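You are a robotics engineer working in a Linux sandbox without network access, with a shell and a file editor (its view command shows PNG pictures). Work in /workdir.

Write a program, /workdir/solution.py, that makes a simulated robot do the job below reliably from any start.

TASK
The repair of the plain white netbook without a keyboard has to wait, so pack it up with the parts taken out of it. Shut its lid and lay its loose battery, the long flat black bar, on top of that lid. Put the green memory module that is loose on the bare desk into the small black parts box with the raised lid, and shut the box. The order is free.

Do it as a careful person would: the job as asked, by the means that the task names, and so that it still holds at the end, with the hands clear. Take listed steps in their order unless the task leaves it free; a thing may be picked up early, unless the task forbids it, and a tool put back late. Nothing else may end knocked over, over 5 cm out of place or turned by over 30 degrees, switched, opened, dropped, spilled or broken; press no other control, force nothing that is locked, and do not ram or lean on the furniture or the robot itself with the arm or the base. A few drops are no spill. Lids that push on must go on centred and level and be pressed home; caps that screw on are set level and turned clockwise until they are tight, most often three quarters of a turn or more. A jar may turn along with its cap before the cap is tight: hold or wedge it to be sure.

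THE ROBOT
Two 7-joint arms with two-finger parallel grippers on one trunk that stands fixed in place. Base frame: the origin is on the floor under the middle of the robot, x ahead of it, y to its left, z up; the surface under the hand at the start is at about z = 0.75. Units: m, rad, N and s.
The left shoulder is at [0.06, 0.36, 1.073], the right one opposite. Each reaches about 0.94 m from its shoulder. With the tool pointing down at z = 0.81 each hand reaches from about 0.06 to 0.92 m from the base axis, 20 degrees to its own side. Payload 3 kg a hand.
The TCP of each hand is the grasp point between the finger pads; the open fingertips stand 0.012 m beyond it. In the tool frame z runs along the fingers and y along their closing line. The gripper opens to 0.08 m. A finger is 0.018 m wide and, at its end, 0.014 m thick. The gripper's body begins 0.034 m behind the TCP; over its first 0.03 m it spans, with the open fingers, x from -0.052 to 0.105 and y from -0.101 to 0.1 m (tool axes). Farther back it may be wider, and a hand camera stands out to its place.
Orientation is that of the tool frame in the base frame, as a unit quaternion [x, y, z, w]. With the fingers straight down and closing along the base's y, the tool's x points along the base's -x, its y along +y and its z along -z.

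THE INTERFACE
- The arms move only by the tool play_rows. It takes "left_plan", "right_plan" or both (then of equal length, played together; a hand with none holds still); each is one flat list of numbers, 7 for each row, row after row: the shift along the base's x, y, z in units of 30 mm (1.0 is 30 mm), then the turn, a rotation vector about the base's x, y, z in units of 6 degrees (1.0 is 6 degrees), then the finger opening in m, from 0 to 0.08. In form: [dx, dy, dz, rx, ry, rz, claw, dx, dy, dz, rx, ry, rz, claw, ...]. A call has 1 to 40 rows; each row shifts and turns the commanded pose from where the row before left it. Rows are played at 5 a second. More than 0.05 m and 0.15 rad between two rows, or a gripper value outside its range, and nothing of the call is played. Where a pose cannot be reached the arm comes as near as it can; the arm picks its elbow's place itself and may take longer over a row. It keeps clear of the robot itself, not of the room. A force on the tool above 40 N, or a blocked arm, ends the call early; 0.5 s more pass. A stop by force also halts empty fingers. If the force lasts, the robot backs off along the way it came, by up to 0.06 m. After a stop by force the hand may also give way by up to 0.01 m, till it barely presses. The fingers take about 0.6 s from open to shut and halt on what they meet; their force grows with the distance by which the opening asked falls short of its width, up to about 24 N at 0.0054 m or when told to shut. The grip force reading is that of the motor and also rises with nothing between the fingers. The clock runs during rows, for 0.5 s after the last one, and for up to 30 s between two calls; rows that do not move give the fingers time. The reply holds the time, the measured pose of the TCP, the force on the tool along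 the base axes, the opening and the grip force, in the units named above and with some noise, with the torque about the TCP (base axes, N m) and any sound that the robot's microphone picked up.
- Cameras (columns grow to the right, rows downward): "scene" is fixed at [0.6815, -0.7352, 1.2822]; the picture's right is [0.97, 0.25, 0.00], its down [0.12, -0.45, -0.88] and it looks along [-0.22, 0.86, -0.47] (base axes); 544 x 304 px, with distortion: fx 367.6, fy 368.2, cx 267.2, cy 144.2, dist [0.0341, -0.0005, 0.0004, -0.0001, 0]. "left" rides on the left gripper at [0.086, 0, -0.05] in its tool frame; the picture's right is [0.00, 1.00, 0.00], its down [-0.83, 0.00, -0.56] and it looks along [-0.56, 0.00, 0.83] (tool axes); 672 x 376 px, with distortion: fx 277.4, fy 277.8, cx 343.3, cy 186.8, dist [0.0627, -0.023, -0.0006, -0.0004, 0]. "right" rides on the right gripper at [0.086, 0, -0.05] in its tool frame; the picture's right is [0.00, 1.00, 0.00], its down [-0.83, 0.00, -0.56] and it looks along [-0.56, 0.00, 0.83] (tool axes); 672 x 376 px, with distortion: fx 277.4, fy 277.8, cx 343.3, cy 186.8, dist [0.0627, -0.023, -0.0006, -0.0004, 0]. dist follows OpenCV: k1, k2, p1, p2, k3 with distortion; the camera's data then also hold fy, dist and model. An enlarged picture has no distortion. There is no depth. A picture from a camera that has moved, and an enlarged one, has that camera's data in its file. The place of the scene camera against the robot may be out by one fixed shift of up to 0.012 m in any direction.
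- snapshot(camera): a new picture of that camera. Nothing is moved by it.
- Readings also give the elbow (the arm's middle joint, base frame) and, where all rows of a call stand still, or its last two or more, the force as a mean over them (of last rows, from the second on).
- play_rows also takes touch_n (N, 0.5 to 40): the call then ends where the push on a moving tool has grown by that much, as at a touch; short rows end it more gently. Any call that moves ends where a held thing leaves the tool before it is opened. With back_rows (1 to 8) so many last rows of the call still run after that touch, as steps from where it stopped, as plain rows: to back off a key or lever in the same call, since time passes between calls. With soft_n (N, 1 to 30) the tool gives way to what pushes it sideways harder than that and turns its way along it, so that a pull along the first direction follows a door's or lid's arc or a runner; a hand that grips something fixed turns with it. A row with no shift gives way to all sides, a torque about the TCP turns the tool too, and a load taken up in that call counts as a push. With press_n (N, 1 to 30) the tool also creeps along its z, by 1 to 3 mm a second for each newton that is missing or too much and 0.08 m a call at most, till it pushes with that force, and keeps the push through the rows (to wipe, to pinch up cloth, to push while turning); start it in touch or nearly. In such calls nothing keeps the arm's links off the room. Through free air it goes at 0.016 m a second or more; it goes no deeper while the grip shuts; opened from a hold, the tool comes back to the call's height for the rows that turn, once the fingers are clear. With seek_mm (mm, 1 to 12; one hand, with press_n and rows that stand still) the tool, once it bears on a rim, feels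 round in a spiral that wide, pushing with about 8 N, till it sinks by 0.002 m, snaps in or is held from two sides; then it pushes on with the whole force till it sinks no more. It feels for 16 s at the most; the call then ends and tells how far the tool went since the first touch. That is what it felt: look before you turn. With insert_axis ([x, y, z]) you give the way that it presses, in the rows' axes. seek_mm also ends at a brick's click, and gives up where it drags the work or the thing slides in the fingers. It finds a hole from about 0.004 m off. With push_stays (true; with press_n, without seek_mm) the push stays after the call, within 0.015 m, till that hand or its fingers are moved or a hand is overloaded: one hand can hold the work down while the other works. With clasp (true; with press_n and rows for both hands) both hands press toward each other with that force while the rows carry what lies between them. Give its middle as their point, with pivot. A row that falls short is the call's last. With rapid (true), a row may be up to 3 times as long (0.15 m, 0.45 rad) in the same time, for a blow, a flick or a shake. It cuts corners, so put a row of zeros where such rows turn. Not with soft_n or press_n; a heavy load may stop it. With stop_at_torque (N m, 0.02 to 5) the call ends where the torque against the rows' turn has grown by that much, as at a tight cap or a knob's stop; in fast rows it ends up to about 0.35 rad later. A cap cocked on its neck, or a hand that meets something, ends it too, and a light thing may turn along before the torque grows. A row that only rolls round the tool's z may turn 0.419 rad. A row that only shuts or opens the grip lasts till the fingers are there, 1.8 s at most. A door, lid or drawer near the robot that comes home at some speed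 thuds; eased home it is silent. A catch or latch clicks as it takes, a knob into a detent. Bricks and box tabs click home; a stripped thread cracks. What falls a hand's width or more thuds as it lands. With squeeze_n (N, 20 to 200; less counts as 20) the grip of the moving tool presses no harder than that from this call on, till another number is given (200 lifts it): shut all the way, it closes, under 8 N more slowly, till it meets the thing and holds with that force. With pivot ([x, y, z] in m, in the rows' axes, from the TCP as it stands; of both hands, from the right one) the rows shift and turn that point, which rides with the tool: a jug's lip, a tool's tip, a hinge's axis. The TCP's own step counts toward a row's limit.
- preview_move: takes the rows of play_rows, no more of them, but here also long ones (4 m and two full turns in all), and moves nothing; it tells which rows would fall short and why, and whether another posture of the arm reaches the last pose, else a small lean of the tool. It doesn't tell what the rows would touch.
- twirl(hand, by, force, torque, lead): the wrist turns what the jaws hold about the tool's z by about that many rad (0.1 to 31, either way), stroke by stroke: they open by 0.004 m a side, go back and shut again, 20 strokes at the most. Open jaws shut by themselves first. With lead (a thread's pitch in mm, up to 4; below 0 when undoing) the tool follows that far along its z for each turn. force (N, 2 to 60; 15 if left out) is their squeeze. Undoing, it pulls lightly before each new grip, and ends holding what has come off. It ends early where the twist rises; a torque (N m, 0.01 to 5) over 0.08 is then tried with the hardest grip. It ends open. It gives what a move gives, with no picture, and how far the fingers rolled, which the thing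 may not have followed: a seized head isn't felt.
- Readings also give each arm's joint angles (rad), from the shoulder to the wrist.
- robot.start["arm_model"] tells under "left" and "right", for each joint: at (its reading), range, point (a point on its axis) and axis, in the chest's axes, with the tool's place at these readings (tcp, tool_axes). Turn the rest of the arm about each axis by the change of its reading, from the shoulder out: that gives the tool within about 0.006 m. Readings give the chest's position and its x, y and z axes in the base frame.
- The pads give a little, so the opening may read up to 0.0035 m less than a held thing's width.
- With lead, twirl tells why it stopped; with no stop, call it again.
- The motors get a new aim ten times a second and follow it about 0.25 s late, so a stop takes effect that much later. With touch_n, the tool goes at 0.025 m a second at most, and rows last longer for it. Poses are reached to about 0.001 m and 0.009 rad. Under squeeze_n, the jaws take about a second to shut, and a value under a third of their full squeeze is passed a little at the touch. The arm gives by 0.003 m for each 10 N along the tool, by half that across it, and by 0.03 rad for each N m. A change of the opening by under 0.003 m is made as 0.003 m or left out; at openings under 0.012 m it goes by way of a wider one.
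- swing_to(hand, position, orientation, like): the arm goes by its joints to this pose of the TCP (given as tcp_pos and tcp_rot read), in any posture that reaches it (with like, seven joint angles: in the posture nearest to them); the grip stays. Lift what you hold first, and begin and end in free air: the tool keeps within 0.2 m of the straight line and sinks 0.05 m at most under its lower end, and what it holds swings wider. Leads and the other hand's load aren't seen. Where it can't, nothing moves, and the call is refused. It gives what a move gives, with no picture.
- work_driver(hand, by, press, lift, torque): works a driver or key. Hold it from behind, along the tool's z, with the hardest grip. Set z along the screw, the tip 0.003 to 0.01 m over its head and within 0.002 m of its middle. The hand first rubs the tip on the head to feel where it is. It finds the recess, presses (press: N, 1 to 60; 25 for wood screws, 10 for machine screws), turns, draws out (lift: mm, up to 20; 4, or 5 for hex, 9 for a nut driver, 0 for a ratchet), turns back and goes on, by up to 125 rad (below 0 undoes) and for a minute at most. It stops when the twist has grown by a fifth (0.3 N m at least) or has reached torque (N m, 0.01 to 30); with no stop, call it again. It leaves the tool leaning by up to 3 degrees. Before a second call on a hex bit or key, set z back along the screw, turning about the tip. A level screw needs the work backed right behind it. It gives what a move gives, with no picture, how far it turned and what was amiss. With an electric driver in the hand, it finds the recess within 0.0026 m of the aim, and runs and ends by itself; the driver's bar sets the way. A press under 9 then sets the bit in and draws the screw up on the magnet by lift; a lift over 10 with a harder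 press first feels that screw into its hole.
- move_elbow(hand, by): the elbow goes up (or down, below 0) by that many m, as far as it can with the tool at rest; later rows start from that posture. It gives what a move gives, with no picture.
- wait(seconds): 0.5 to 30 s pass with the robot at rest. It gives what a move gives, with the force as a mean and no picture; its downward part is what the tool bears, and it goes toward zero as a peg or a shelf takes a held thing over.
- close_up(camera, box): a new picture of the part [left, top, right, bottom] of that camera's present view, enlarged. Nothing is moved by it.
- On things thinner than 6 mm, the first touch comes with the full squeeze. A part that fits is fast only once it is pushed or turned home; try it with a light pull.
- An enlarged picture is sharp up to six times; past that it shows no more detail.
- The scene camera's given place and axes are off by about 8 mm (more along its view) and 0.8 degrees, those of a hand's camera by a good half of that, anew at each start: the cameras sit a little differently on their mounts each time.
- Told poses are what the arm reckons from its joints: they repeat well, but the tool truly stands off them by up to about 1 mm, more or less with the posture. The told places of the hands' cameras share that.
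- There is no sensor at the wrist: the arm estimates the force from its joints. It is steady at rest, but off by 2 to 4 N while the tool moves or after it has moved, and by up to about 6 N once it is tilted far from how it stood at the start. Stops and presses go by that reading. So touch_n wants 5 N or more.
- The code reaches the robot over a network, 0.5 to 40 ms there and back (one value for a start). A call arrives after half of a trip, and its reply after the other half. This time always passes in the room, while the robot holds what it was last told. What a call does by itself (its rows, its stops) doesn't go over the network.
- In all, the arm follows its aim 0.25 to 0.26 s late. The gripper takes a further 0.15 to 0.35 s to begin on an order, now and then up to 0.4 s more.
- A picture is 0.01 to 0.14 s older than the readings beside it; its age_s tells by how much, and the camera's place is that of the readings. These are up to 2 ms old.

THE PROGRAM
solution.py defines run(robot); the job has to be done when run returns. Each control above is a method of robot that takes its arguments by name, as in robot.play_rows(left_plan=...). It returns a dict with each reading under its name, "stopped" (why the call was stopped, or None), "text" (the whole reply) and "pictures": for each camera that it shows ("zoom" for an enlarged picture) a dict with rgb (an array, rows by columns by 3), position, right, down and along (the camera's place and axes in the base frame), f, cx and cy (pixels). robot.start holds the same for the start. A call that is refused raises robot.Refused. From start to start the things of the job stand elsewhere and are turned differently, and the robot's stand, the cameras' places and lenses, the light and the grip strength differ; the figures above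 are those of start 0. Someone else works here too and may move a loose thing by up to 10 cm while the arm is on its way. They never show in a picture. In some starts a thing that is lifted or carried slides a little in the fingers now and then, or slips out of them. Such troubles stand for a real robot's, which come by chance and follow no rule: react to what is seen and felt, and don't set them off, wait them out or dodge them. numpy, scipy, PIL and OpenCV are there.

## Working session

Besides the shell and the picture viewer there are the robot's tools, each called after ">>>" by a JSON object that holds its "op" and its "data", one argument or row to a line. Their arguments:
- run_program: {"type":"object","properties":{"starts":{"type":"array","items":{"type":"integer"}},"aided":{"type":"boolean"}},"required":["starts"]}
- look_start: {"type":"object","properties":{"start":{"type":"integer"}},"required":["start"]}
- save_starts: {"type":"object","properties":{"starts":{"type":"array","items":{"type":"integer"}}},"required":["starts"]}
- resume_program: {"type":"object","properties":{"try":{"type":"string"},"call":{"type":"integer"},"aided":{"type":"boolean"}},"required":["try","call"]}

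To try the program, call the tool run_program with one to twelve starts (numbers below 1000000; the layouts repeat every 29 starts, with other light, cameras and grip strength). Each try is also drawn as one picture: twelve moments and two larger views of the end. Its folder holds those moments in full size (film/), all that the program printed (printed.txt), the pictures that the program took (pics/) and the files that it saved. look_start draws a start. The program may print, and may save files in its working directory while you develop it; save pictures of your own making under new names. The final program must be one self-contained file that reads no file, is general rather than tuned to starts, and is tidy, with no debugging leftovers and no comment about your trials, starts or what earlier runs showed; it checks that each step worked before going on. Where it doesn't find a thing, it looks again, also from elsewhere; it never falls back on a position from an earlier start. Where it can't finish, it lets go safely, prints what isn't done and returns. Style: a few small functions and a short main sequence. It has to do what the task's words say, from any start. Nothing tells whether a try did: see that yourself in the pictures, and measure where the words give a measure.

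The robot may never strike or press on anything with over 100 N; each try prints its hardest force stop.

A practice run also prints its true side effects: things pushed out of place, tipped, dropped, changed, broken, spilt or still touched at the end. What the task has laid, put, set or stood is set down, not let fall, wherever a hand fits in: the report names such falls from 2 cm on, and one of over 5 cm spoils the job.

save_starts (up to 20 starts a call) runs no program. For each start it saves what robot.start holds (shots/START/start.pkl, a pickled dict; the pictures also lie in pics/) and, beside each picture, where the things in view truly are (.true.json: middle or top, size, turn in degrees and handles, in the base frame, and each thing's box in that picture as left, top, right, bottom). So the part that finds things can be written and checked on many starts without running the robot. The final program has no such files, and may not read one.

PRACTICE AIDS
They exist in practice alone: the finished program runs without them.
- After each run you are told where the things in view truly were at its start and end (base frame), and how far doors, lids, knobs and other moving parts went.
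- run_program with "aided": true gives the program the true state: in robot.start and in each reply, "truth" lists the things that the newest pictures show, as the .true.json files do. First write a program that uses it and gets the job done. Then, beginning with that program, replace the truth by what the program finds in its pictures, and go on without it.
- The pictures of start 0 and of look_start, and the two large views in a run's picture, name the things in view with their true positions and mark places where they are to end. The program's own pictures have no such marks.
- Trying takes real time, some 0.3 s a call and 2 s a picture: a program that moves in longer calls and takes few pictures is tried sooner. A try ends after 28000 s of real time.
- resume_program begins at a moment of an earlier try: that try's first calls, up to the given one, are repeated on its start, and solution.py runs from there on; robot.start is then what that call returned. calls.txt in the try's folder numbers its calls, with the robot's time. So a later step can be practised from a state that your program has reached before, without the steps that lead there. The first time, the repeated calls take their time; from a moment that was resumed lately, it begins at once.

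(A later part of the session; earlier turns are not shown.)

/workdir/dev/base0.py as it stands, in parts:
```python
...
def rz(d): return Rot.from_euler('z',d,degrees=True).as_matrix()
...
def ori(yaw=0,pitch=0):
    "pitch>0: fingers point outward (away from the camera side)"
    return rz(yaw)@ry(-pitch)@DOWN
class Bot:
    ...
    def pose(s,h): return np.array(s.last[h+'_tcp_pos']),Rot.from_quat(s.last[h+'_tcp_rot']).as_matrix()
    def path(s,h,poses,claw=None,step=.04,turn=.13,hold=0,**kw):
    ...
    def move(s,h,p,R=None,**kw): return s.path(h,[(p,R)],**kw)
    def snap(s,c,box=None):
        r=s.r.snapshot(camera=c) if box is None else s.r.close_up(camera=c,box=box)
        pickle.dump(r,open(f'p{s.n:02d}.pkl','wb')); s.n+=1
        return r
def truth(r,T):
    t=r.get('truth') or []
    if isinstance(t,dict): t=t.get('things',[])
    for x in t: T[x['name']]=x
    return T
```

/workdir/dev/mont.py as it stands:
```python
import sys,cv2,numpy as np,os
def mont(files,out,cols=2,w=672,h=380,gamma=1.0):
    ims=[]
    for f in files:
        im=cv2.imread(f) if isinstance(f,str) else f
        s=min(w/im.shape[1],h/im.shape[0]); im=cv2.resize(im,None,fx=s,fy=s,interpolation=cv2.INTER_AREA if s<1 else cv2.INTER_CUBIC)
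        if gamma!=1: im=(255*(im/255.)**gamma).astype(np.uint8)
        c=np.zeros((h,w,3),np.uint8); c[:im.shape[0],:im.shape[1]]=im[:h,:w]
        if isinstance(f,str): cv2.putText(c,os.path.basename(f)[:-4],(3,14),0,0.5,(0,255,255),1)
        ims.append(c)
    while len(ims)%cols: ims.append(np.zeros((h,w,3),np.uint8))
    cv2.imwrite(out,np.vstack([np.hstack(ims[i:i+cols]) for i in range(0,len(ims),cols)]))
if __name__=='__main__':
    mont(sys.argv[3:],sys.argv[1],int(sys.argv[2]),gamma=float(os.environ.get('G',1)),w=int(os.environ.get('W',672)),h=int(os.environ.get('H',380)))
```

```bash
cd /workdir; R=runs/005_start0; head -42 $R/printed.txt | cut -c1-170; ls $R/pics/*.png | tr '\n' ' '; python3 dev/mont.py view/a.png 2 $(ls $R/pics/*zoom.png | head -6);  python3 dev/mont.py view/b.png 3 $(ls $R/pics/*left.png $R/pics/*right.png | grep -v 000_) $(ls $R/pics/*zoom.png | tail -1)
```

```text
right t 1.5 to [ 0.55 -0.3   1.  ] at [0.5501, -0.2992, 0.9996] F [0.6, 1.9, 1.6] open 0.0801 0.0 stop None pics []
right t 3.2 to [ 0.5  -0.15  0.9 ] at [0.4998, -0.1507, 0.8997] F [1.2, -0.5, 0.3] open 0.0299 0.1 stop None pics []
right t 6.3 to [ 0.5  -0.15  0.9 ] at [0.5002, -0.1495, 0.9002] F [0.5, 0.7, 0.3] open 0.0299 0.0 stop None pics []
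right t 9.7 to [ 0.45 -0.25  1.05] at [0.4498, -0.25, 1.0503] F [-0.7, 0.2, 0.4] open 0.0797 0.2 stop None pics []
left t 11.0 to [0.5383 0.3225 1.0016] at [0.538, 0.3227, 1.0022] F [1.0, 1.5, 0.6] open 0.0399 0.1 stop None pics []
left t 15.5 to [0.5383 0.3225 0.9016] at [0.5378, 0.3214, 0.9014] F [1.7, 0.6, 0.1] open 0.0399 0.1 stop None pics []
left t 17.2 to [0.4892 0.2952 0.9309] at [0.4905, 0.2968, 0.9319] F [8.0, 2.3, 0.0] open 0.0401 0.7 stop None pics []
    plain netbook lid [0.436, 0.266, 0.855] 123.5 None None None
    plain netbook [0.32, 0.201, 0.761] None -61.0 1 [0.748, 0.774]
left t 18.9 to [0.4364 0.266  0.9551] at [0.4367, 0.2652, 0.9558] F [3.6, 4.1, 1.3] open 0.0401 0.8 stop None pics []
    plain netbook lid [0.409, 0.25, 0.866] 100.5 None None None
    plain netbook [0.32, 0.201, 0.761] None -61.0 0 [0.75, 0.772]
left t 20.7 to [0.383  0.2363 0.9575] at [0.3815, 0.2365, 0.9551] F [3.2, 1.8, -0.5] open 0.0399 0.1 stop None pics []
    plain netbook lid [0.381, 0.236, 0.868] 80.7 None None None
    plain netbook [0.319, 0.201, 0.761] None -61.0 1 [0.747, 0.775]
left t 22.4 to [0.3353 0.2099 0.9399] at [0.3358, 0.2098, 0.9403] F [2.7, 1.6, -0.9] open 0.0399 0.1 stop None pics []
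    plain netbook lid [0.357, 0.223, 0.858] 61.2 None None None
    plain netbook [0.319, 0.201, 0.761] None -61.0 1 [0.747, 0.775]
left t 24.1 to [0.2957 0.188  0.9047] at [0.2951, 0.1877, 0.9044] F [1.1, 0.5, 0.2] open 0.0399 0.0 stop None pics []
    plain netbook lid [0.337, 0.211, 0.838] 40.4 None None None
    plain netbook [0.319, 0.201, 0.761] None -61.0 1 [0.748, 0.774]
left t 25.8 to [0.2691 0.1732 0.8561] at [0.2691, 0.173, 0.8569] F [2.6, 1.0, -0.6] open 0.0399 0.0 stop None pics []
    plain netbook lid [0.323, 0.204, 0.813] 20.5 None None None
    plain netbook [0.319, 0.201, 0.761] None -61.0 1 [0.747, 0.775]
left t 27.5 to [0.2607 0.1686 0.8229] at [0.2604, 0.1685, 0.8221] F [1.0, 1.0, -1.1] open 0.0399 0.1 stop None pics []
    plain netbook lid [0.319, 0.202, 0.794] 8.0 None None None
    plain netbook [0.319, 0.201, 0.761] None -61.0 1 [0.747, 0.775]
left t 28.2 to [0.2604 0.1685 0.8421] at [0.2607, 0.1689, 0.8423] F [1.1, 1.2, -1.7] open 0.0399 0.1 stop None pics []
left t 29.1 to [0.2988 0.1897 0.842 ] at [0.2987, 0.1898, 0.8422] F [1.5, 0.1, -2.1] open 0.0399 0.0 stop None pics []
left t 32.4 to [0.2988 0.1897 0.792 ] at [0.2987, 0.189, 0.8003] F [1.0, 1.3, -1.5] open 0.0399 0.1 stop stopped in row 2 (left hand): the force on the tool changed by as
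t: 32.4
left_tcp_pos: [0.2987, 0.189, 0.8003]
left_tcp_rot: [-0.25, 0.968, 0.0, 0.003]
left_force: [1.0, 1.3, -1.5]
left_torque: [-0.15, 0.03, -0.08]
left_opening: 0.0399
left_gripper_force: 0.1
left_
    plain netbook lid [0.319, 0.201, 0.783] -0.0 None None None
    plain netbook [0.319, 0.201, 0.761] None -61.0 1 [0.747, 0.775]
left t 33.3 to [0.2988 0.1897 0.862 ] at [0.2986, 0.1899, 0.8619] F [0.4, 1.2, -1.3] open 0.0399 0.0 stop None pics []
left t 35.0 to [0.2988 0.1897 1.092 ] at [0.2983, 0.1905, 1.092] F [1.8, 1.9, -3.8] open 0.0801 0.0 stop None pics []
runs/005_start0/pics/000_left.png runs/005_start0/pics/000_right.png runs/005_start0/pics/000_scene.png runs/005_start0/pics/002_scene.png runs/005_start0/pics/004_zoom.png runs/005_start0/pics/006_zoom.png runs/005_start0/pics/007_zoom.png runs/005_start0/pics/013_zoom.png runs/005_start0/pics/016_zoom.png runs/005_start0/pics/021_zoom.png runs/005_start0/pics/031_left.png runs/005_start0/pics/035_right.png runs/005_start0/pics/040_right.png runs/005_start0/pics/043_right.png runs/005_start0/pics/048_right.png runs/005_start0/pics/054_right.png runs/005_start0/pics/058_right.png runs/005_start0/pics/059_zoom.png 
```

View /workdir/view/a.png

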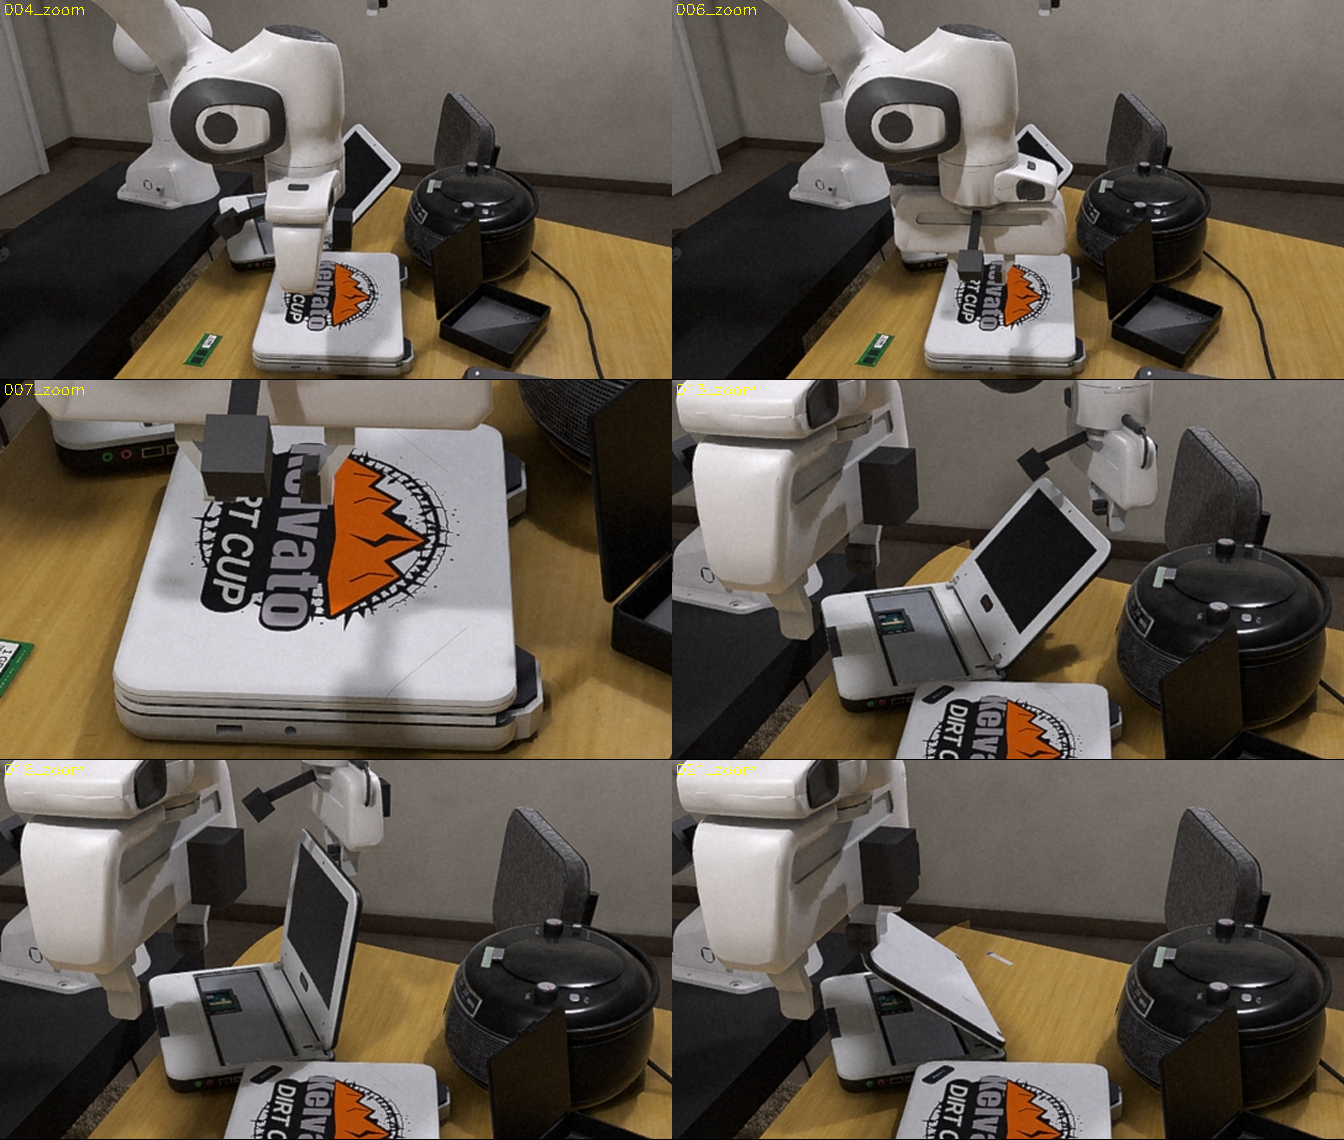

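View /workdir/view/b.png

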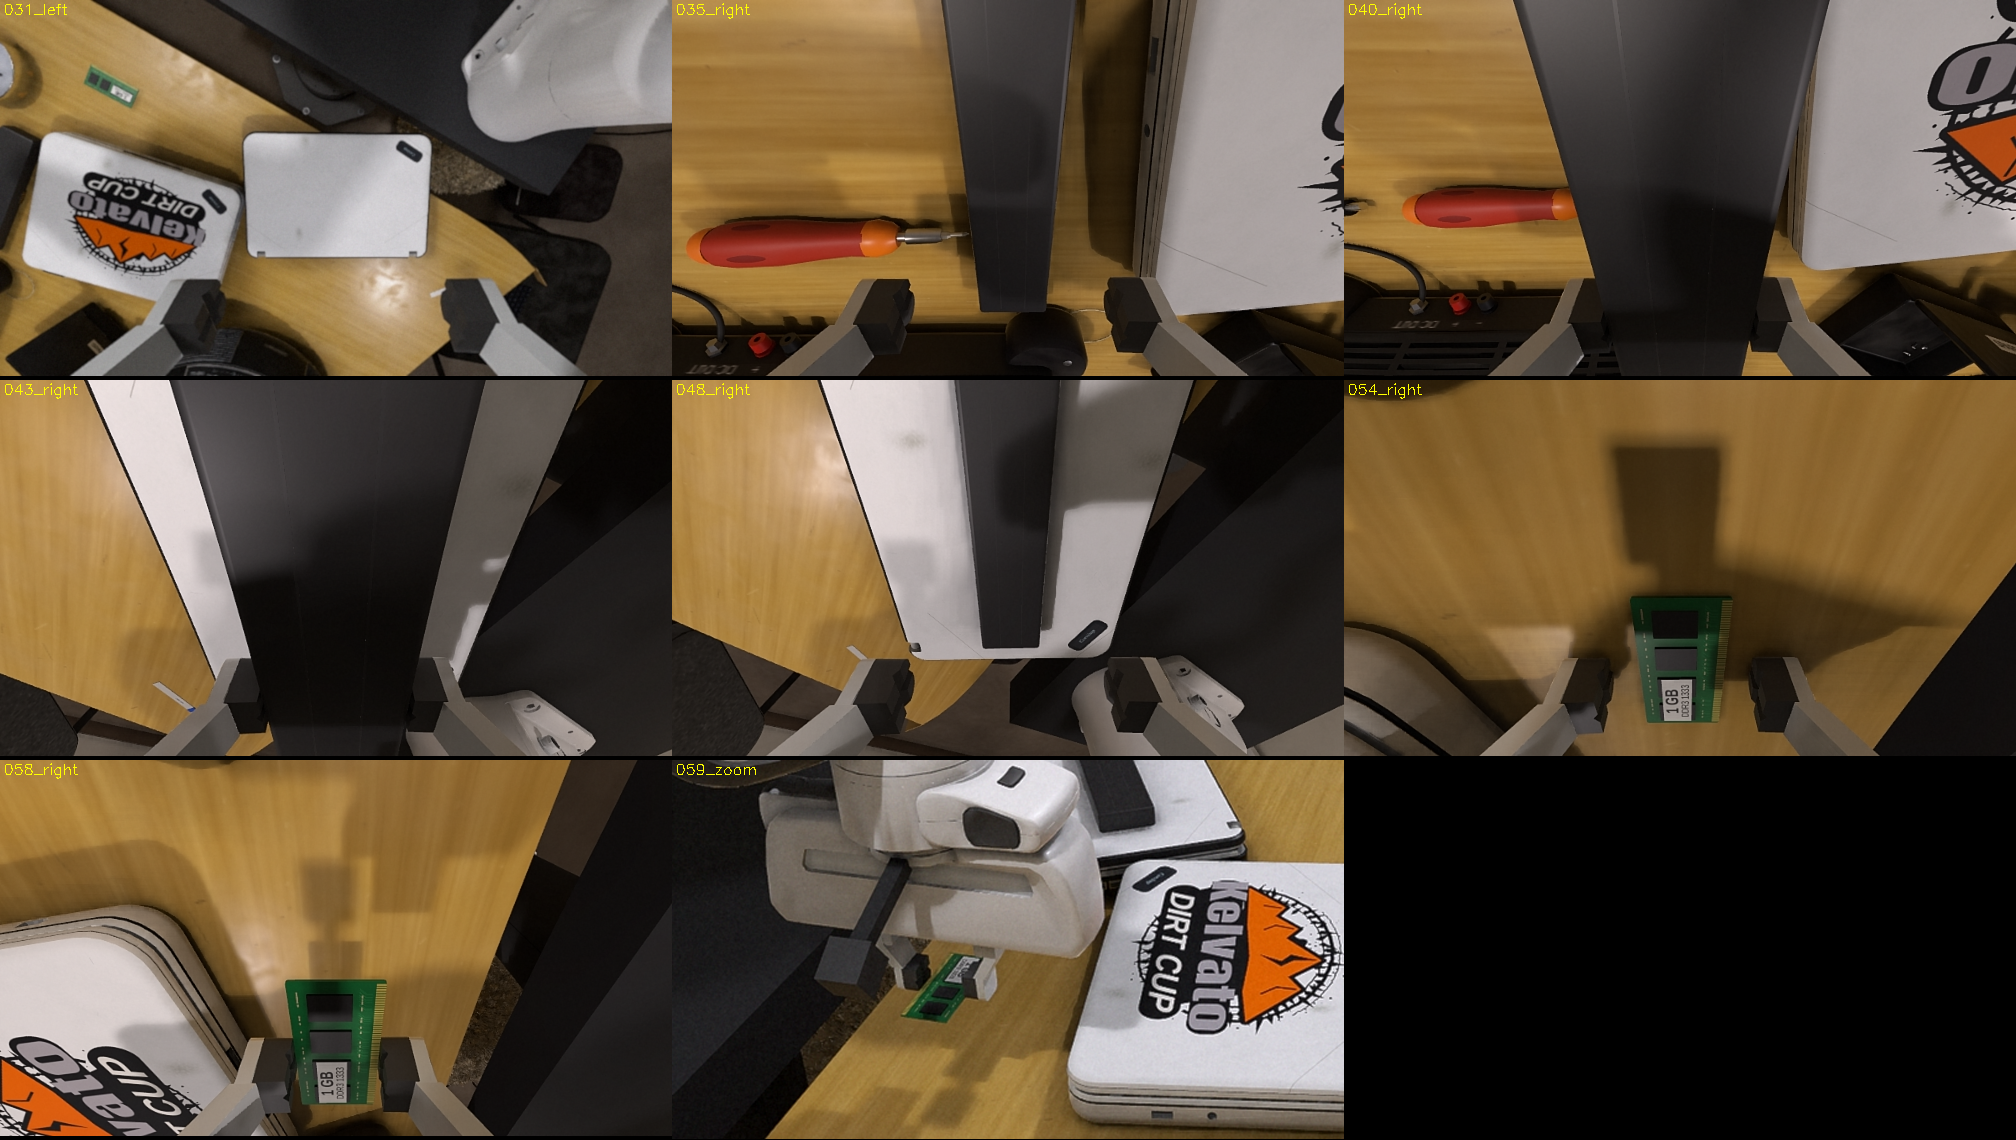

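```bash
cd /workdir; tail -3 runs/005_start0/calls.txt; cat dev/base0.py > solution.py; cat >> solution.py <<'E'
def run(robot):
    b=Bot(robot); b.last=robot.wait(seconds=.5); b.claw['right']=0; T=truth(b.r.snapshot(camera='scene'),{})
    def show(*names):
        truth(b.last,T)
        for n in names:
            t=T[n]; print('   ',n,t['centre'],t.get('now'),t.get('yaw'),t.get('tilt'),t.get('foot_top_z'))
    Z=np.array([0,0,1.])
    c=np.array(T['parts box']['centre']); yaw=T['parts box']['yaw']+90; u=rz(yaw)[:,0]; piv=np.array(T['parts box lid']['pivot'])
    R=ori(yaw); p=c-u*.008
    b.move('right',[.4,-.15,.93],ori(120)); b.move('right',[p[0],p[1],.93],R); b.snap('right'); b.move('right',[p[0],p[1],.80]); b.snap('right')
    b.move('right',[p[0],p[1],.755],touch_n=5); show('memory module','parts box','parts box lid'); b.snap('scene',[280,120,450,250])
    b.path('right',[],claw=.04,hold=1); b.move('right',[p[0],p[1],.95]); b.snap('right'); show('memory module','parts box','parts box lid')
    def tcp(th,r=.11):
        a=np.radians(th); d=-u*np.cos(a)+Z*np.sin(a); n=u*np.sin(a)+Z*np.cos(a)
        if th>=90: return piv+d*r+n*.002+u*.009+Z*(.012-.022)
        return piv+d*(r-.022)+n*.002+u*.009+Z*.012
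    p0=tcp(100)+u*.015
    b.move('right',p0+Z*.06,R,claw=.03); b.move('right',p0,R,touch_n=8)
    for a0,a1 in((100,85),(85,70),(70,50),(50,30),(30,15),(15,8)):
        b.path('right',[(tcp(a),R) for a in np.linspace(a0,a1,4)]); 
        b.snap('scene',[280,120,450,250]) if a1 in (50,8) else None
        show('parts box lid','parts box'); print(b.last['text'][-200:].split('chest axes')[-1])
    b.move('right',b.pose('right')[0]+Z*.02); show('parts box lid','parts box')
    p=piv-u*.085+Z*.035
    b.move('right',p)
    for f in (5,10,20):
        r=b.move('right',p-Z*.035,touch_n=f); print(r['text'].split('chest axes')[-1]); show('parts box lid','parts box'); b.move('right',p); show('parts box lid')
    b.move('right',p+Z*.15,ori(yaw,-20),claw=.08); b.snap('right');b.snap('scene',[320,170,420,250]); show('memory module','parts box','parts box lid')
E
```

```text
47 64.5 s play_rows
48 64.5 s snapshot
49 64.5 s close_up
```

>>> {"op": "resume_program", "data": {
  "try": "005_start0",
  "call": 57,
  "aided": true
}}

```text
refused: call: 1 to 49 in that try
```

>>> {"op": "resume_program", "data": {
  "try": "005_start0",
  "call": 47,
  "aided": true
}}

```text
start 0: the program ran to its end; ended at 99 s after 33 calls; force stops 0; side effects: none; picture: runs/006_start0/film.png
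truly, at the start (base frame, m): plain netbook lid middle [0.448, 0.272, 0.843], turned to 134.3 degrees (shut 0.0, open 115.0); netbook battery middle [0.55, -0.225, 0.759], turned 0.0 degrees; plain netbook middle [0.32, 0.202, 0.761], turned -61.0 degrees; memory module middle [0.34, -0.15, 0.752], turned -90.0 degrees; parts box middle [0.734, -0.015, 0.765], turned 65.0 degrees; parts box lid middle [0.674, 0.013, 0.835], turned to 100.0 degrees (shut 0.0, open 105.0); volume dial middle [0.678, 0.322, 0.869], turned to 60.0 degrees (shut 0.0, open 240.0); mode switch middle [0.705, 0.329, 0.866], slid to 0.0 (shut 0.0, open 0.018); disc lid middle [0.689, 0.232, 0.865], turned to -0.0 degrees (shut 0.0, open 80.0); wire loop middle [0.688, -0.158, 0.752], turned -90.0 degrees; power supply switch middle [0.721, -0.397, 0.837], turned to -12.0 degrees (shut -12.0, open 12.0); cross bit middle [0.58, -0.265, 0.758], turned -90.0 degrees; tuning dial middle [0.678, 0.142, 0.869], turned to 60.0 degrees (shut 0.0, open 240.0); stickered netbook lid middle [0.498, -0.032, 0.782], turned to -0.0 degrees (shut 0.0, open 115.0); stickered netbook top cover middle [0.493, -0.033, 0.765], turned -80.0 degrees; play button middle [0.706, 0.144, 0.863], slid to -0.0 (shut 0.0, open 0.002)
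truly, at the end (base frame, m): plain netbook lid middle [0.319, 0.201, 0.783], turned to -0.0 degrees (shut 0.0, open 115.0); netbook battery middle [0.319, 0.201, 0.797], turned 119.0 degrees; plain netbook middle [0.319, 0.201, 0.761], turned -61.0 degrees; parts box middle [0.739, -0.015, 0.765], turned 65.0 degrees; parts box lid middle [0.739, -0.015, 0.783], turned to -0.0 degrees (shut 0.0, open 105.0); play button middle [0.706, 0.144, 0.863], slid to -0.0 (shut 0.0, open 0.002); tuning dial middle [0.678, 0.142, 0.869], turned to 60.0 degrees (shut 0.0, open 240.0); wire loop middle [0.688, -0.158, 0.752], turned -90.0 degrees; carrying handle middle [0.754, 0.232, 0.85], turned to -0.0 degrees (shut 0.0, open 90.0); disc lid middle [0.689, 0.232, 0.865], turned to -0.0 degrees (shut 0.0, open 80.0); cd radio middle [0.682, 0.232, 0.806], turned -90.0 degrees; stickered netbook lid middle [0.498, -0.032, 0.782], turned to -0.0 degrees (shut 0.0, open 115.0); stickered netbook top cover middle [0.493, -0.033, 0.765], turned -80.0 degrees; stickered netbook middle [0.505, -0.031, 0.762], turned -80.0 degrees; cross bit middle [0.58, -0.265, 0.758], turned -90.0 degrees; volume dial middle [0.678, 0.322, 0.869], turned to 60.0 degrees (shut 0.0, open 240.0)
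truly, parts that move: plain netbook lid turns from 0 (shut) to 115 (open) degrees: 134.3 at the start, -0 to 134.3 on the way, -0 at the end; parts box lid turns from 0 (shut) to 105 (open) degrees: 100 at the start, -0 to 100 on the way, -0 at the end; volume dial turns from 0 (shut) to 240 (open) degrees: 60 at the start, 60 to 60 on the way, 60 at the end; mode switch slides from 0 (shut) to 18 (open) mm: 0 at the start, 0 to 0 on the way, 0 at the end; disc lid turns from 0 (shut) to 80 (open) degrees: -0 at the start, -0 to -0 on the way, -0 at the end; power supply switch turns from -12 (shut) to 12 (open) degrees: -12 at the start, -12 to -12 on the way, -12 at the end; tuning dial turns from 0 (shut) to 240 (open) degrees: 60 at the start, 60 to 60 on the way, 60 at the end; stickered netbook lid turns from 0 (shut) to 115 (open) degrees: -0 at the start, -0 to -0 on the way, -0 at the end
far along as the tool got pics []
: [[1.0, 0.0, 0.0], [0.0, 1.0, 0.0], [0.0, 0.0, 1.0]]
heard: click
stopped in row 1 (right hand): the force on the tool changed by as much as was asked; the commanded pose now lies on the row's line, as far along as the tool got
    parts box lid [0.736, -0.015, 0.783] -0.0 None None None
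    parts box [0.736, -0.015, 0.765] None 65.0 0 [0.75, 0.78]
right t 91.7 to [ 0.761  -0.0279  0.816 ] at [0.7603, -0.0284, 0.816] F [0.2, 2.1, 0.2] open 0.0299 0.1 stop None pics []
    parts box lid [0.736, -0.015, 0.783] -0.0 None None None
right t 93.5 to [ 0.761  -0.0279  0.781 ] at [0.7618, -0.0282, 0.7971] F [0.0, 1.2, 0.6] open 0.0299 0.1 stop stopped in row 1 (right hand): the force on the tool changed by as much as was asked; the commanded pose now lies on the row's line, as far along as the tool got pics []
: [[1.0, 0.0, 0.0], [0.0, 1.0, 0.0], [0.0, 0.0, 1.0]]
stopped in row 1 (right hand): the force on the tool changed by as much as was asked; the commanded pose now lies on the row's line, as far along as the tool got
    parts box lid [0.737, -0.015, 0.783] -0.0 None None None
    parts box [0.737, -0.015, 0.765] None 65.0 0 [0.75, 0.78]
right t 94.4 to [ 0.761  -0.0279  0.816 ] at [0.7601, -0.0285, 0.8155] F [-0.5, 2.5, 0.4] open 0.0299 0.1 stop None pics []
    parts box lid [0.737, -0.015, 0.783] -0.0 None None None
right t 96.5 to [ 0.761  -0.0279  0.781 ] at [0.7612, -0.0267, 0.7971] F [-0.4, 0.2, 3.1] open 0.0299 0.1 stop stopped in row 1 (right hand): the force on the tool changed by as much as was asked; the commanded pose now lies on the row's line, as far along as the tool got pics []
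: [[1.0, 0.0, 0.0001], [0.0, 1.0, 0.0], [-0.0001, 0.0, 1.0]]
stopped in row 1 (right hand): the force on the tool changed by as much as was asked; the commanded pose now lies on the row's line, as far along as the tool got
    parts box lid [0.739, -0.015, 0.783] -0.0 None None None
    parts box [0.739, -0.015, 0.765] None 65.0 0 [0.75, 0.78]
right t 97.3 to [ 0.761  -0.0279  0.816 ] at [0.7607, -0.0295, 0.8147] F [0.1, 2.9, 2.0] open 0.0299 0.0 stop None pics []
    parts box lid [0.739, -0.015, 0.783] -0.0 None None None
right t 99.1 to [ 0.761  -0.0279  0.966 ] at [0.7613, -0.0272, 0.9666] F [-0.9, 1.1, -0.6] open 0.0799 0.1 stop None pics []
    memory module [0.745, -0.018, 0.759] None -25.0 0 [0.757, 0.76]
    parts box [0.739, -0.015, 0.765] None 65.0 0 [0.75, 0.78]
    parts box lid [0.739, -0.015, 0.783] -0.0 None None None
```

```bash
cd /workdir; R=runs/006_start0; head -52 $R/printed.txt | grep -v '^: ' | cut -c1-170;  G=0.7 python3 dev/mont.py view/a.png 3 $(ls $R/pics/*.png | grep -v 000_ | grep -v scene)
```

```text
right t 66.8 to [ 0.4  -0.15  0.93] at [0.4004, -0.1501, 0.9307] F [0.5, -0.1, -1.3] open 0.0299 19.6 stop None pics []
right t 69.3 to [ 0.7413 -0.0184  0.93  ] at [0.7414, -0.0186, 0.9295] F [-1.2, -0.1, 0.6] open 0.0299 20.2 stop None pics []
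right t 70.7 to [ 0.7413 -0.0184  0.8   ] at [0.7406, -0.0172, 0.8] F [0.7, 0.3, 0.6] open 0.0299 20.0 stop None pics []
right t 72.8 to [ 0.7413 -0.0184  0.755 ] at [0.7415, -0.0183, 0.7692] F [-0.4, 0.6, 1.0] open 0.0299 19.9 stop stopped in row 2 (right hand): the force on the tool chang
    memory module [0.741, -0.018, 0.759] None -25.0 0 [0.757, 0.76]
    parts box [0.734, -0.015, 0.765] None 65.0 0 [0.75, 0.78]
    parts box lid [0.674, 0.013, 0.835] 100.0 None None None
right t 74.0 to [ 0.7415 -0.0183  0.7692] at [0.7415, -0.0183, 0.7693] F [-0.7, 0.5, 1.3] open 0.0399 0.1 stop None pics []
right t 75.5 to [ 0.7413 -0.0184  0.95  ] at [0.7416, -0.0188, 0.9498] F [0.9, 0.8, -0.7] open 0.0399 0.1 stop None pics []
    memory module [0.741, -0.018, 0.759] None -25.0 0 [0.757, 0.76]
    parts box [0.734, -0.015, 0.765] None 65.0 0 [0.75, 0.78]
    parts box lid [0.674, 0.013, 0.835] 100.0 None None None
right t 76.6 to [0.6432 0.027  0.939 ] at [0.6427, 0.0269, 0.9394] F [0.2, 0.8, 1.1] open 0.0299 0.1 stop None pics []
right t 79.5 to [0.6432 0.027  0.879 ] at [0.6432, 0.0273, 0.8784] F [-0.5, -0.1, -0.5] open 0.0299 0.0 stop None pics []
right t 80.8 to [0.681  0.0094 0.8808] at [0.6813, 0.0099, 0.881] F [0.9, 0.4, 2.0] open 0.0299 0.1 stop None pics []
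    parts box lid [0.689, 0.006, 0.836] 83.6 None None None
    parts box [0.734, -0.015, 0.765] None 65.0 0 [0.75, 0.78]
right t 82.2 to [ 7.014e-01 -1.000e-04  8.764e-01] at [0.7008, -0.0004, 0.8761] F [0.0, 0.4, 0.1] open 0.0299 0.2 stop None pics []
    parts box lid [0.701, 0.0, 0.833] 68.7 None None None
    parts box [0.734, -0.015, 0.765] None 65.0 0 [0.75, 0.78]
right t 83.5 to [ 0.7257 -0.0115  0.8617] at [0.7266, -0.0114, 0.8622] F [0.0, 0.9, 1.5] open 0.0299 0.1 stop None pics []
    parts box lid [0.717, -0.007, 0.824] 48.4 None None None
    parts box [0.734, -0.015, 0.765] None 65.0 0 [0.75, 0.78]
right t 85.0 to [ 0.744  -0.02    0.8387] at [0.7432, -0.0202, 0.838] F [1.0, 0.0, -1.0] open 0.0299 0.1 stop None pics []
    parts box lid [0.728, -0.012, 0.809] 28.4 None None None
    parts box [0.734, -0.015, 0.765] None 65.0 0 [0.75, 0.78]
right t 86.3 to [ 0.7524 -0.0239  0.8177] at [0.7526, -0.0233, 0.8174] F [-0.7, 0.8, 0.6] open 0.0299 0.0 stop None pics []
    parts box lid [0.733, -0.015, 0.795] 13.2 None None None
    parts box [0.734, -0.015, 0.765] None 65.0 0 [0.75, 0.78]
right t 87.7 to [ 0.7546 -0.0249  0.8072] at [0.7544, -0.0254, 0.8077] F [1.7, 0.7, 1.4] open 0.0299 0.0 stop None pics []
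    parts box lid [0.734, -0.015, 0.789] 6.5 None None None
    parts box [0.734, -0.015, 0.765] None 65.0 0 [0.75, 0.78]
right t 88.4 to [ 0.7544 -0.0254  0.8277] at [0.7548, -0.0251, 0.8276] F [0.3, -0.5, -2.0] open 0.0299 0.0 stop None pics []
    parts box lid [0.734, -0.015, 0.789] 6.5 None None None
    parts box [0.734, -0.015, 0.765] None 65.0 0 [0.75, 0.78]
right t 89.1 to [ 0.761  -0.0279  0.816 ] at [0.7615, -0.0275, 0.8165] F [0.2, 1.0, 0.8] open 0.0299 0.1 stop None pics []
right t 90.8 to [ 0.761  -0.0279  0.781 ] at [0.761, -0.0275, 0.7973] F [0.9, 0.8, 0.9] open 0.0298 0.0 stop stopped in row 1 (right hand): the force on the tool changed 
heard: click
stopped in row 1 (right hand): the force on the tool changed by as much as was asked; the commanded pose now lies on the row's line, as far along as the tool got
    parts box lid [0.736, -0.015, 0.783] -0.0 None None None
    parts box [0.736, -0.015, 0.765] None 65.0 0 [0.75, 0.78]
right t 91.7 to [ 0.761  -0.0279  0.816 ] at [0.7603, -0.0284, 0.816] F [0.2, 2.1, 0.2] open 0.0299 0.1 stop None pics []
    parts box lid [0.736, -0.015, 0.783] -0.0 None None None
right t 93.5 to [ 0.761  -0.0279  0.781 ] at [0.7618, -0.0282, 0.7971] F [0.0, 1.2, 0.6] open 0.0299 0.1 stop stopped in row 1 (right hand): the force on the tool changed
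```

View /workdir/view/a.png

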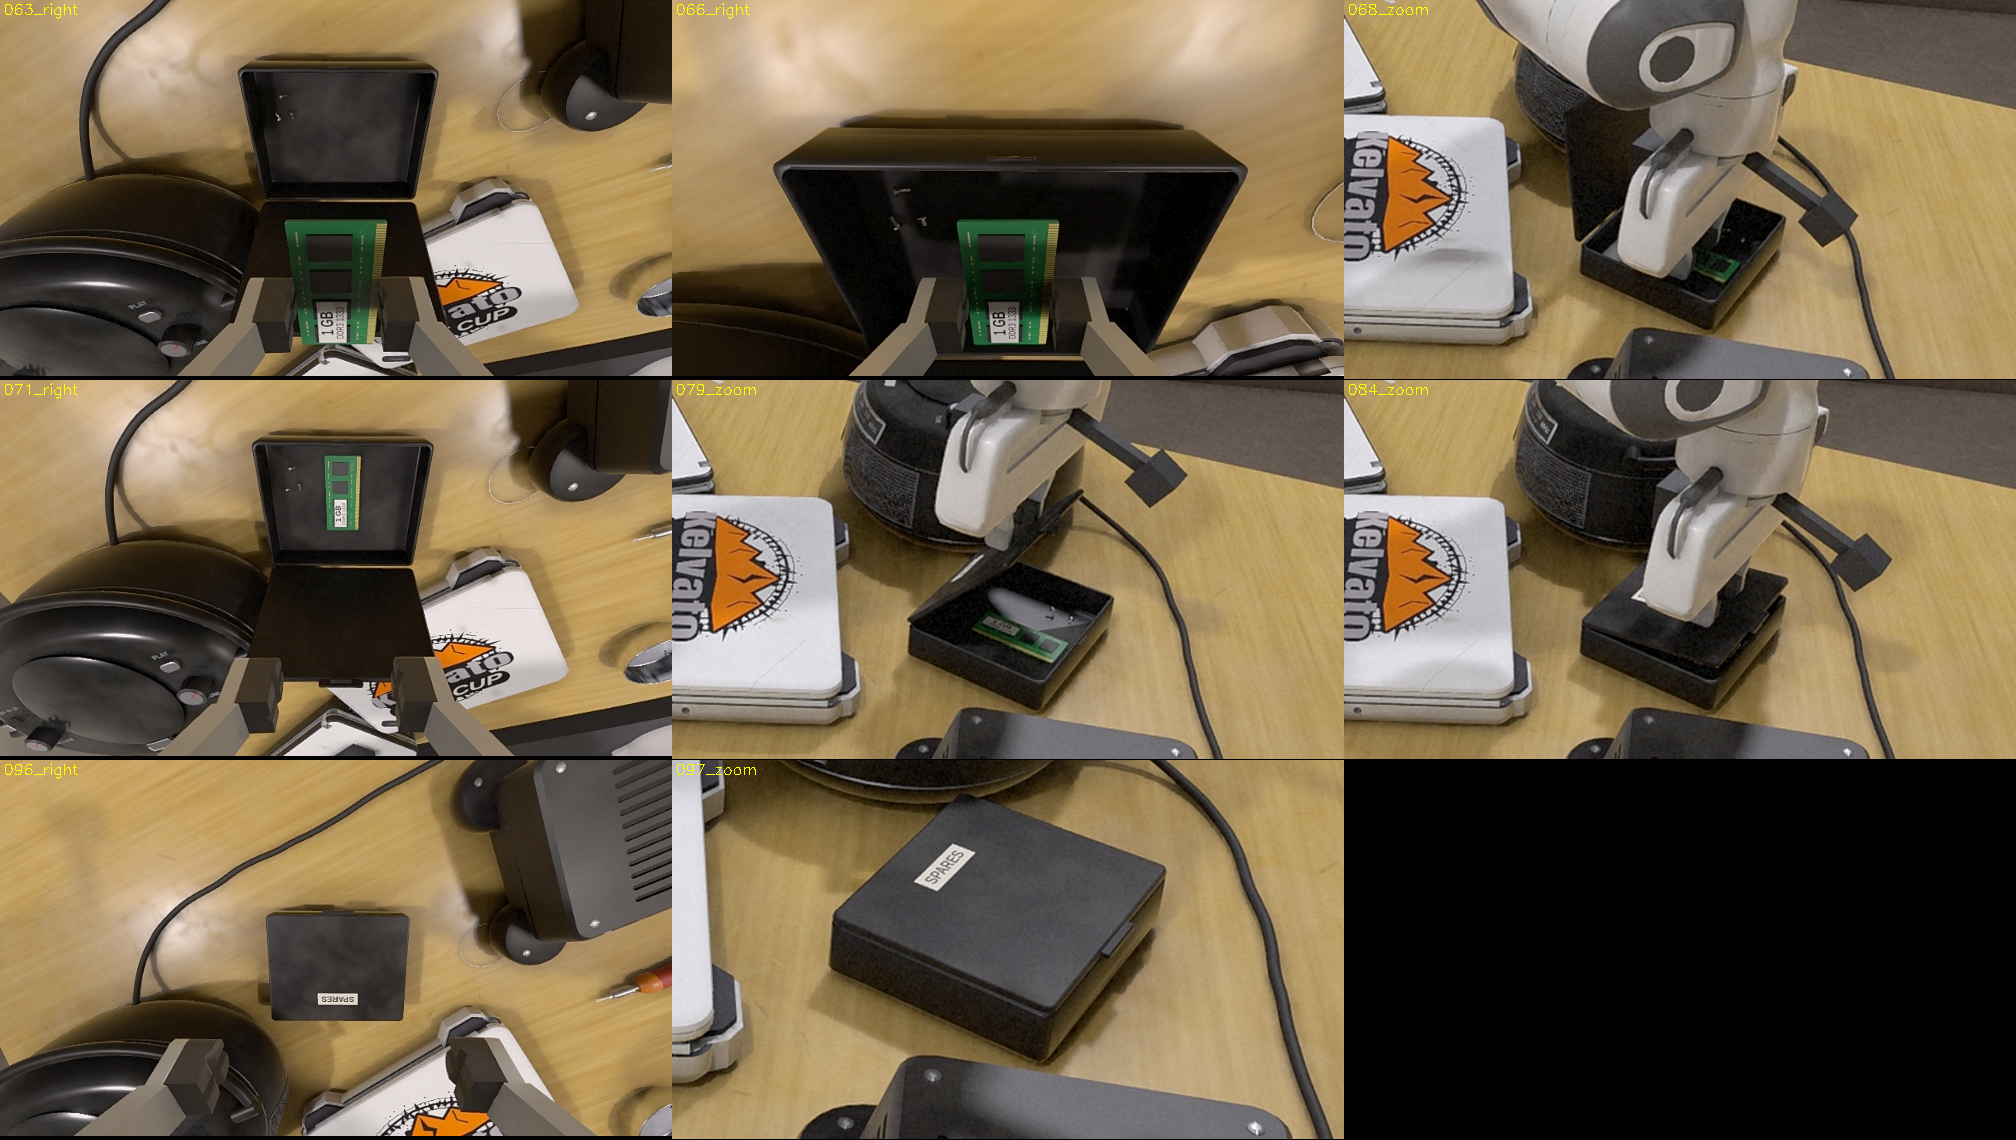

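```bash
cd /workdir; cat > dev/collect.py <<'E'
import pickle, time
import numpy as np, cv2
from scipy.spatial.transform import Rotation
UP=np.array([0,0,1.])
def heading(a): return np.array([np.cos(a),np.sin(a),0.])
def wrap(a): return (a+np.pi)%(2*np.pi)-np.pi
def axes(pose):
    return (Rotation.from_rotvec([pose[5],-pose[4],0])*Rotation.from_rotvec(UP*pose[3])).as_matrix()*[-1,1,-1]
class Arm:
    def __init__(s,robot,name):
        s.robot,s.name,s.state=robot,name,robot.start
        s.shoulder=np.add(robot.start['chest position'],robot.start['arm_model'][name]['point'][1])
        s.side=np.sign(s.shoulder[1]); s.opening=.08
    def bearing(s,p): return np.arctan2(p[1]-s.shoulder[1],p[0]-s.shoulder[0])
    def mid(s,p): return s.bearing(p)-s.side*np.pi/4
    def unwrap(s,pose):
        pose=np.array(pose,float); m=s.mid(pose); pose[3]=m+wrap(pose[3]-m); return pose
    def pose(s):
        R=Rotation.from_quat(s.state[s.name+'_tcp_rot']).as_matrix(); z=R[:,2]
        lean=z[:2]/np.sinc(np.arccos(min(1,-z[2]))/np.pi)
        y=Rotation.from_rotvec([lean[1],-lean[0],0]).inv().apply(-R[:,0])
        return s.unwrap([*s.state[s.name+'_tcp_pos'],np.arctan2(y[1],y[0]),*lean])
    def spare(s,pose):
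        z=axes(pose)[:,2]; v=pose[:3]-.207*z-s.shoulder
        return .719-np.hypot(v@z,np.linalg.norm(np.cross(v,z))-.088)
    def move(s,*goals,step=.04,**kw):
        path=[s.pose()]
        for g in goals:
            g=s.unwrap(g); d=g-path[-1]
            n=int(max(np.linalg.norm(d[:3])/step,(abs(d[3])+np.linalg.norm(d[4:]))/.14))+1
            path+=list(np.linspace(path[-1],g,n+1)[1:])
        path.append(path[-1])
        rows=[[*((b-a)[:3]/.03),*Rotation.from_matrix(axes(b)@axes(a).T).as_rotvec(degrees=True)/6,s.opening] for a,b in zip(path,path[1:])]
        for i in range(0,len(rows),40):
            s.state=s.robot.play_rows(**{s.name+'_plan':np.ravel(rows[i:i+40]).tolist()},**kw)
            if s.state['stopped']: break
        e=s.pose()-path[-1]
        print(s.name,s.state['t'],np.round(path[-1],3),'err',np.round(e,3),s.state['stopped'],s.state[s.name+'_joint angles'],s.state['text'].split('chest axes')[-1].split('\n')[1:])
    def look(s,target,turn,height,lean=.35):
        yaw=s.mid(target)+turn; d=heading(yaw)
        pose=np.array([0,0,0,yaw,*(d[:2]*(lean-.5))])
        pose[:3]=np.array([*target[:2],.75+height])-d*height*np.tan(lean)-axes(pose)@[.086,0,-.05]
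        while s.spare(pose)<.015: pose[:3]-=.005*heading(s.bearing(pose))
        s.move(pose)
        r=s.robot.snapshot(camera=s.name); p=r['pictures'][s.name]
        p['hand']=s.name; p['tcp']=s.state[s.name+'_tcp_pos']; p['quat']=s.state[s.name+'_tcp_rot']; p['truth']=r.get('truth')
        return p
    def park(s): s.move([.38,s.side*.52,1.1,0,0,0])
def run(robot):
    t0=time.time()
    L,R=Arm(robot,'left'),Arm(robot,'right'); D={}
    T={t['name']:t for t in robot.start['truth']}
    def ring(tag,a,c,h,lean=.35):
        for turn in (2.1,0,-2.1):
            p=a.look(c,turn*a.side,h,lean); D.setdefault(tag,[]).append(p)
            for t in p['truth']: T[t['name']]=t
    R.park(); ring('over',L,[.55,.15],.45); ring('net',L,T['plain netbook lid']['pivot'],.38); ring('box',L,T['parts box']['centre'],.3,.42); L.park()
    ring('over',R,[.55,-.15],.45); ring('box',R,T['parts box']['centre'],.3,.42)
    ring('bat',R,T['netbook battery']['centre'],.27); ring('mod',R,T['memory module']['centre'],.22)
    D['truth']=T
    for v in D.values():
        if isinstance(v,list):
            for p in v: p['rgb']=cv2.imencode('.png',p['rgb'])[1]
    pickle.dump(D,open('data.pkl','wb')); print('real',time.time()-t0)
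E
cp dev/collect.py solution.py; df -h /workdir | tail -1
```

```text
/dev/vda        252G  1.6G   80G   2% /
```

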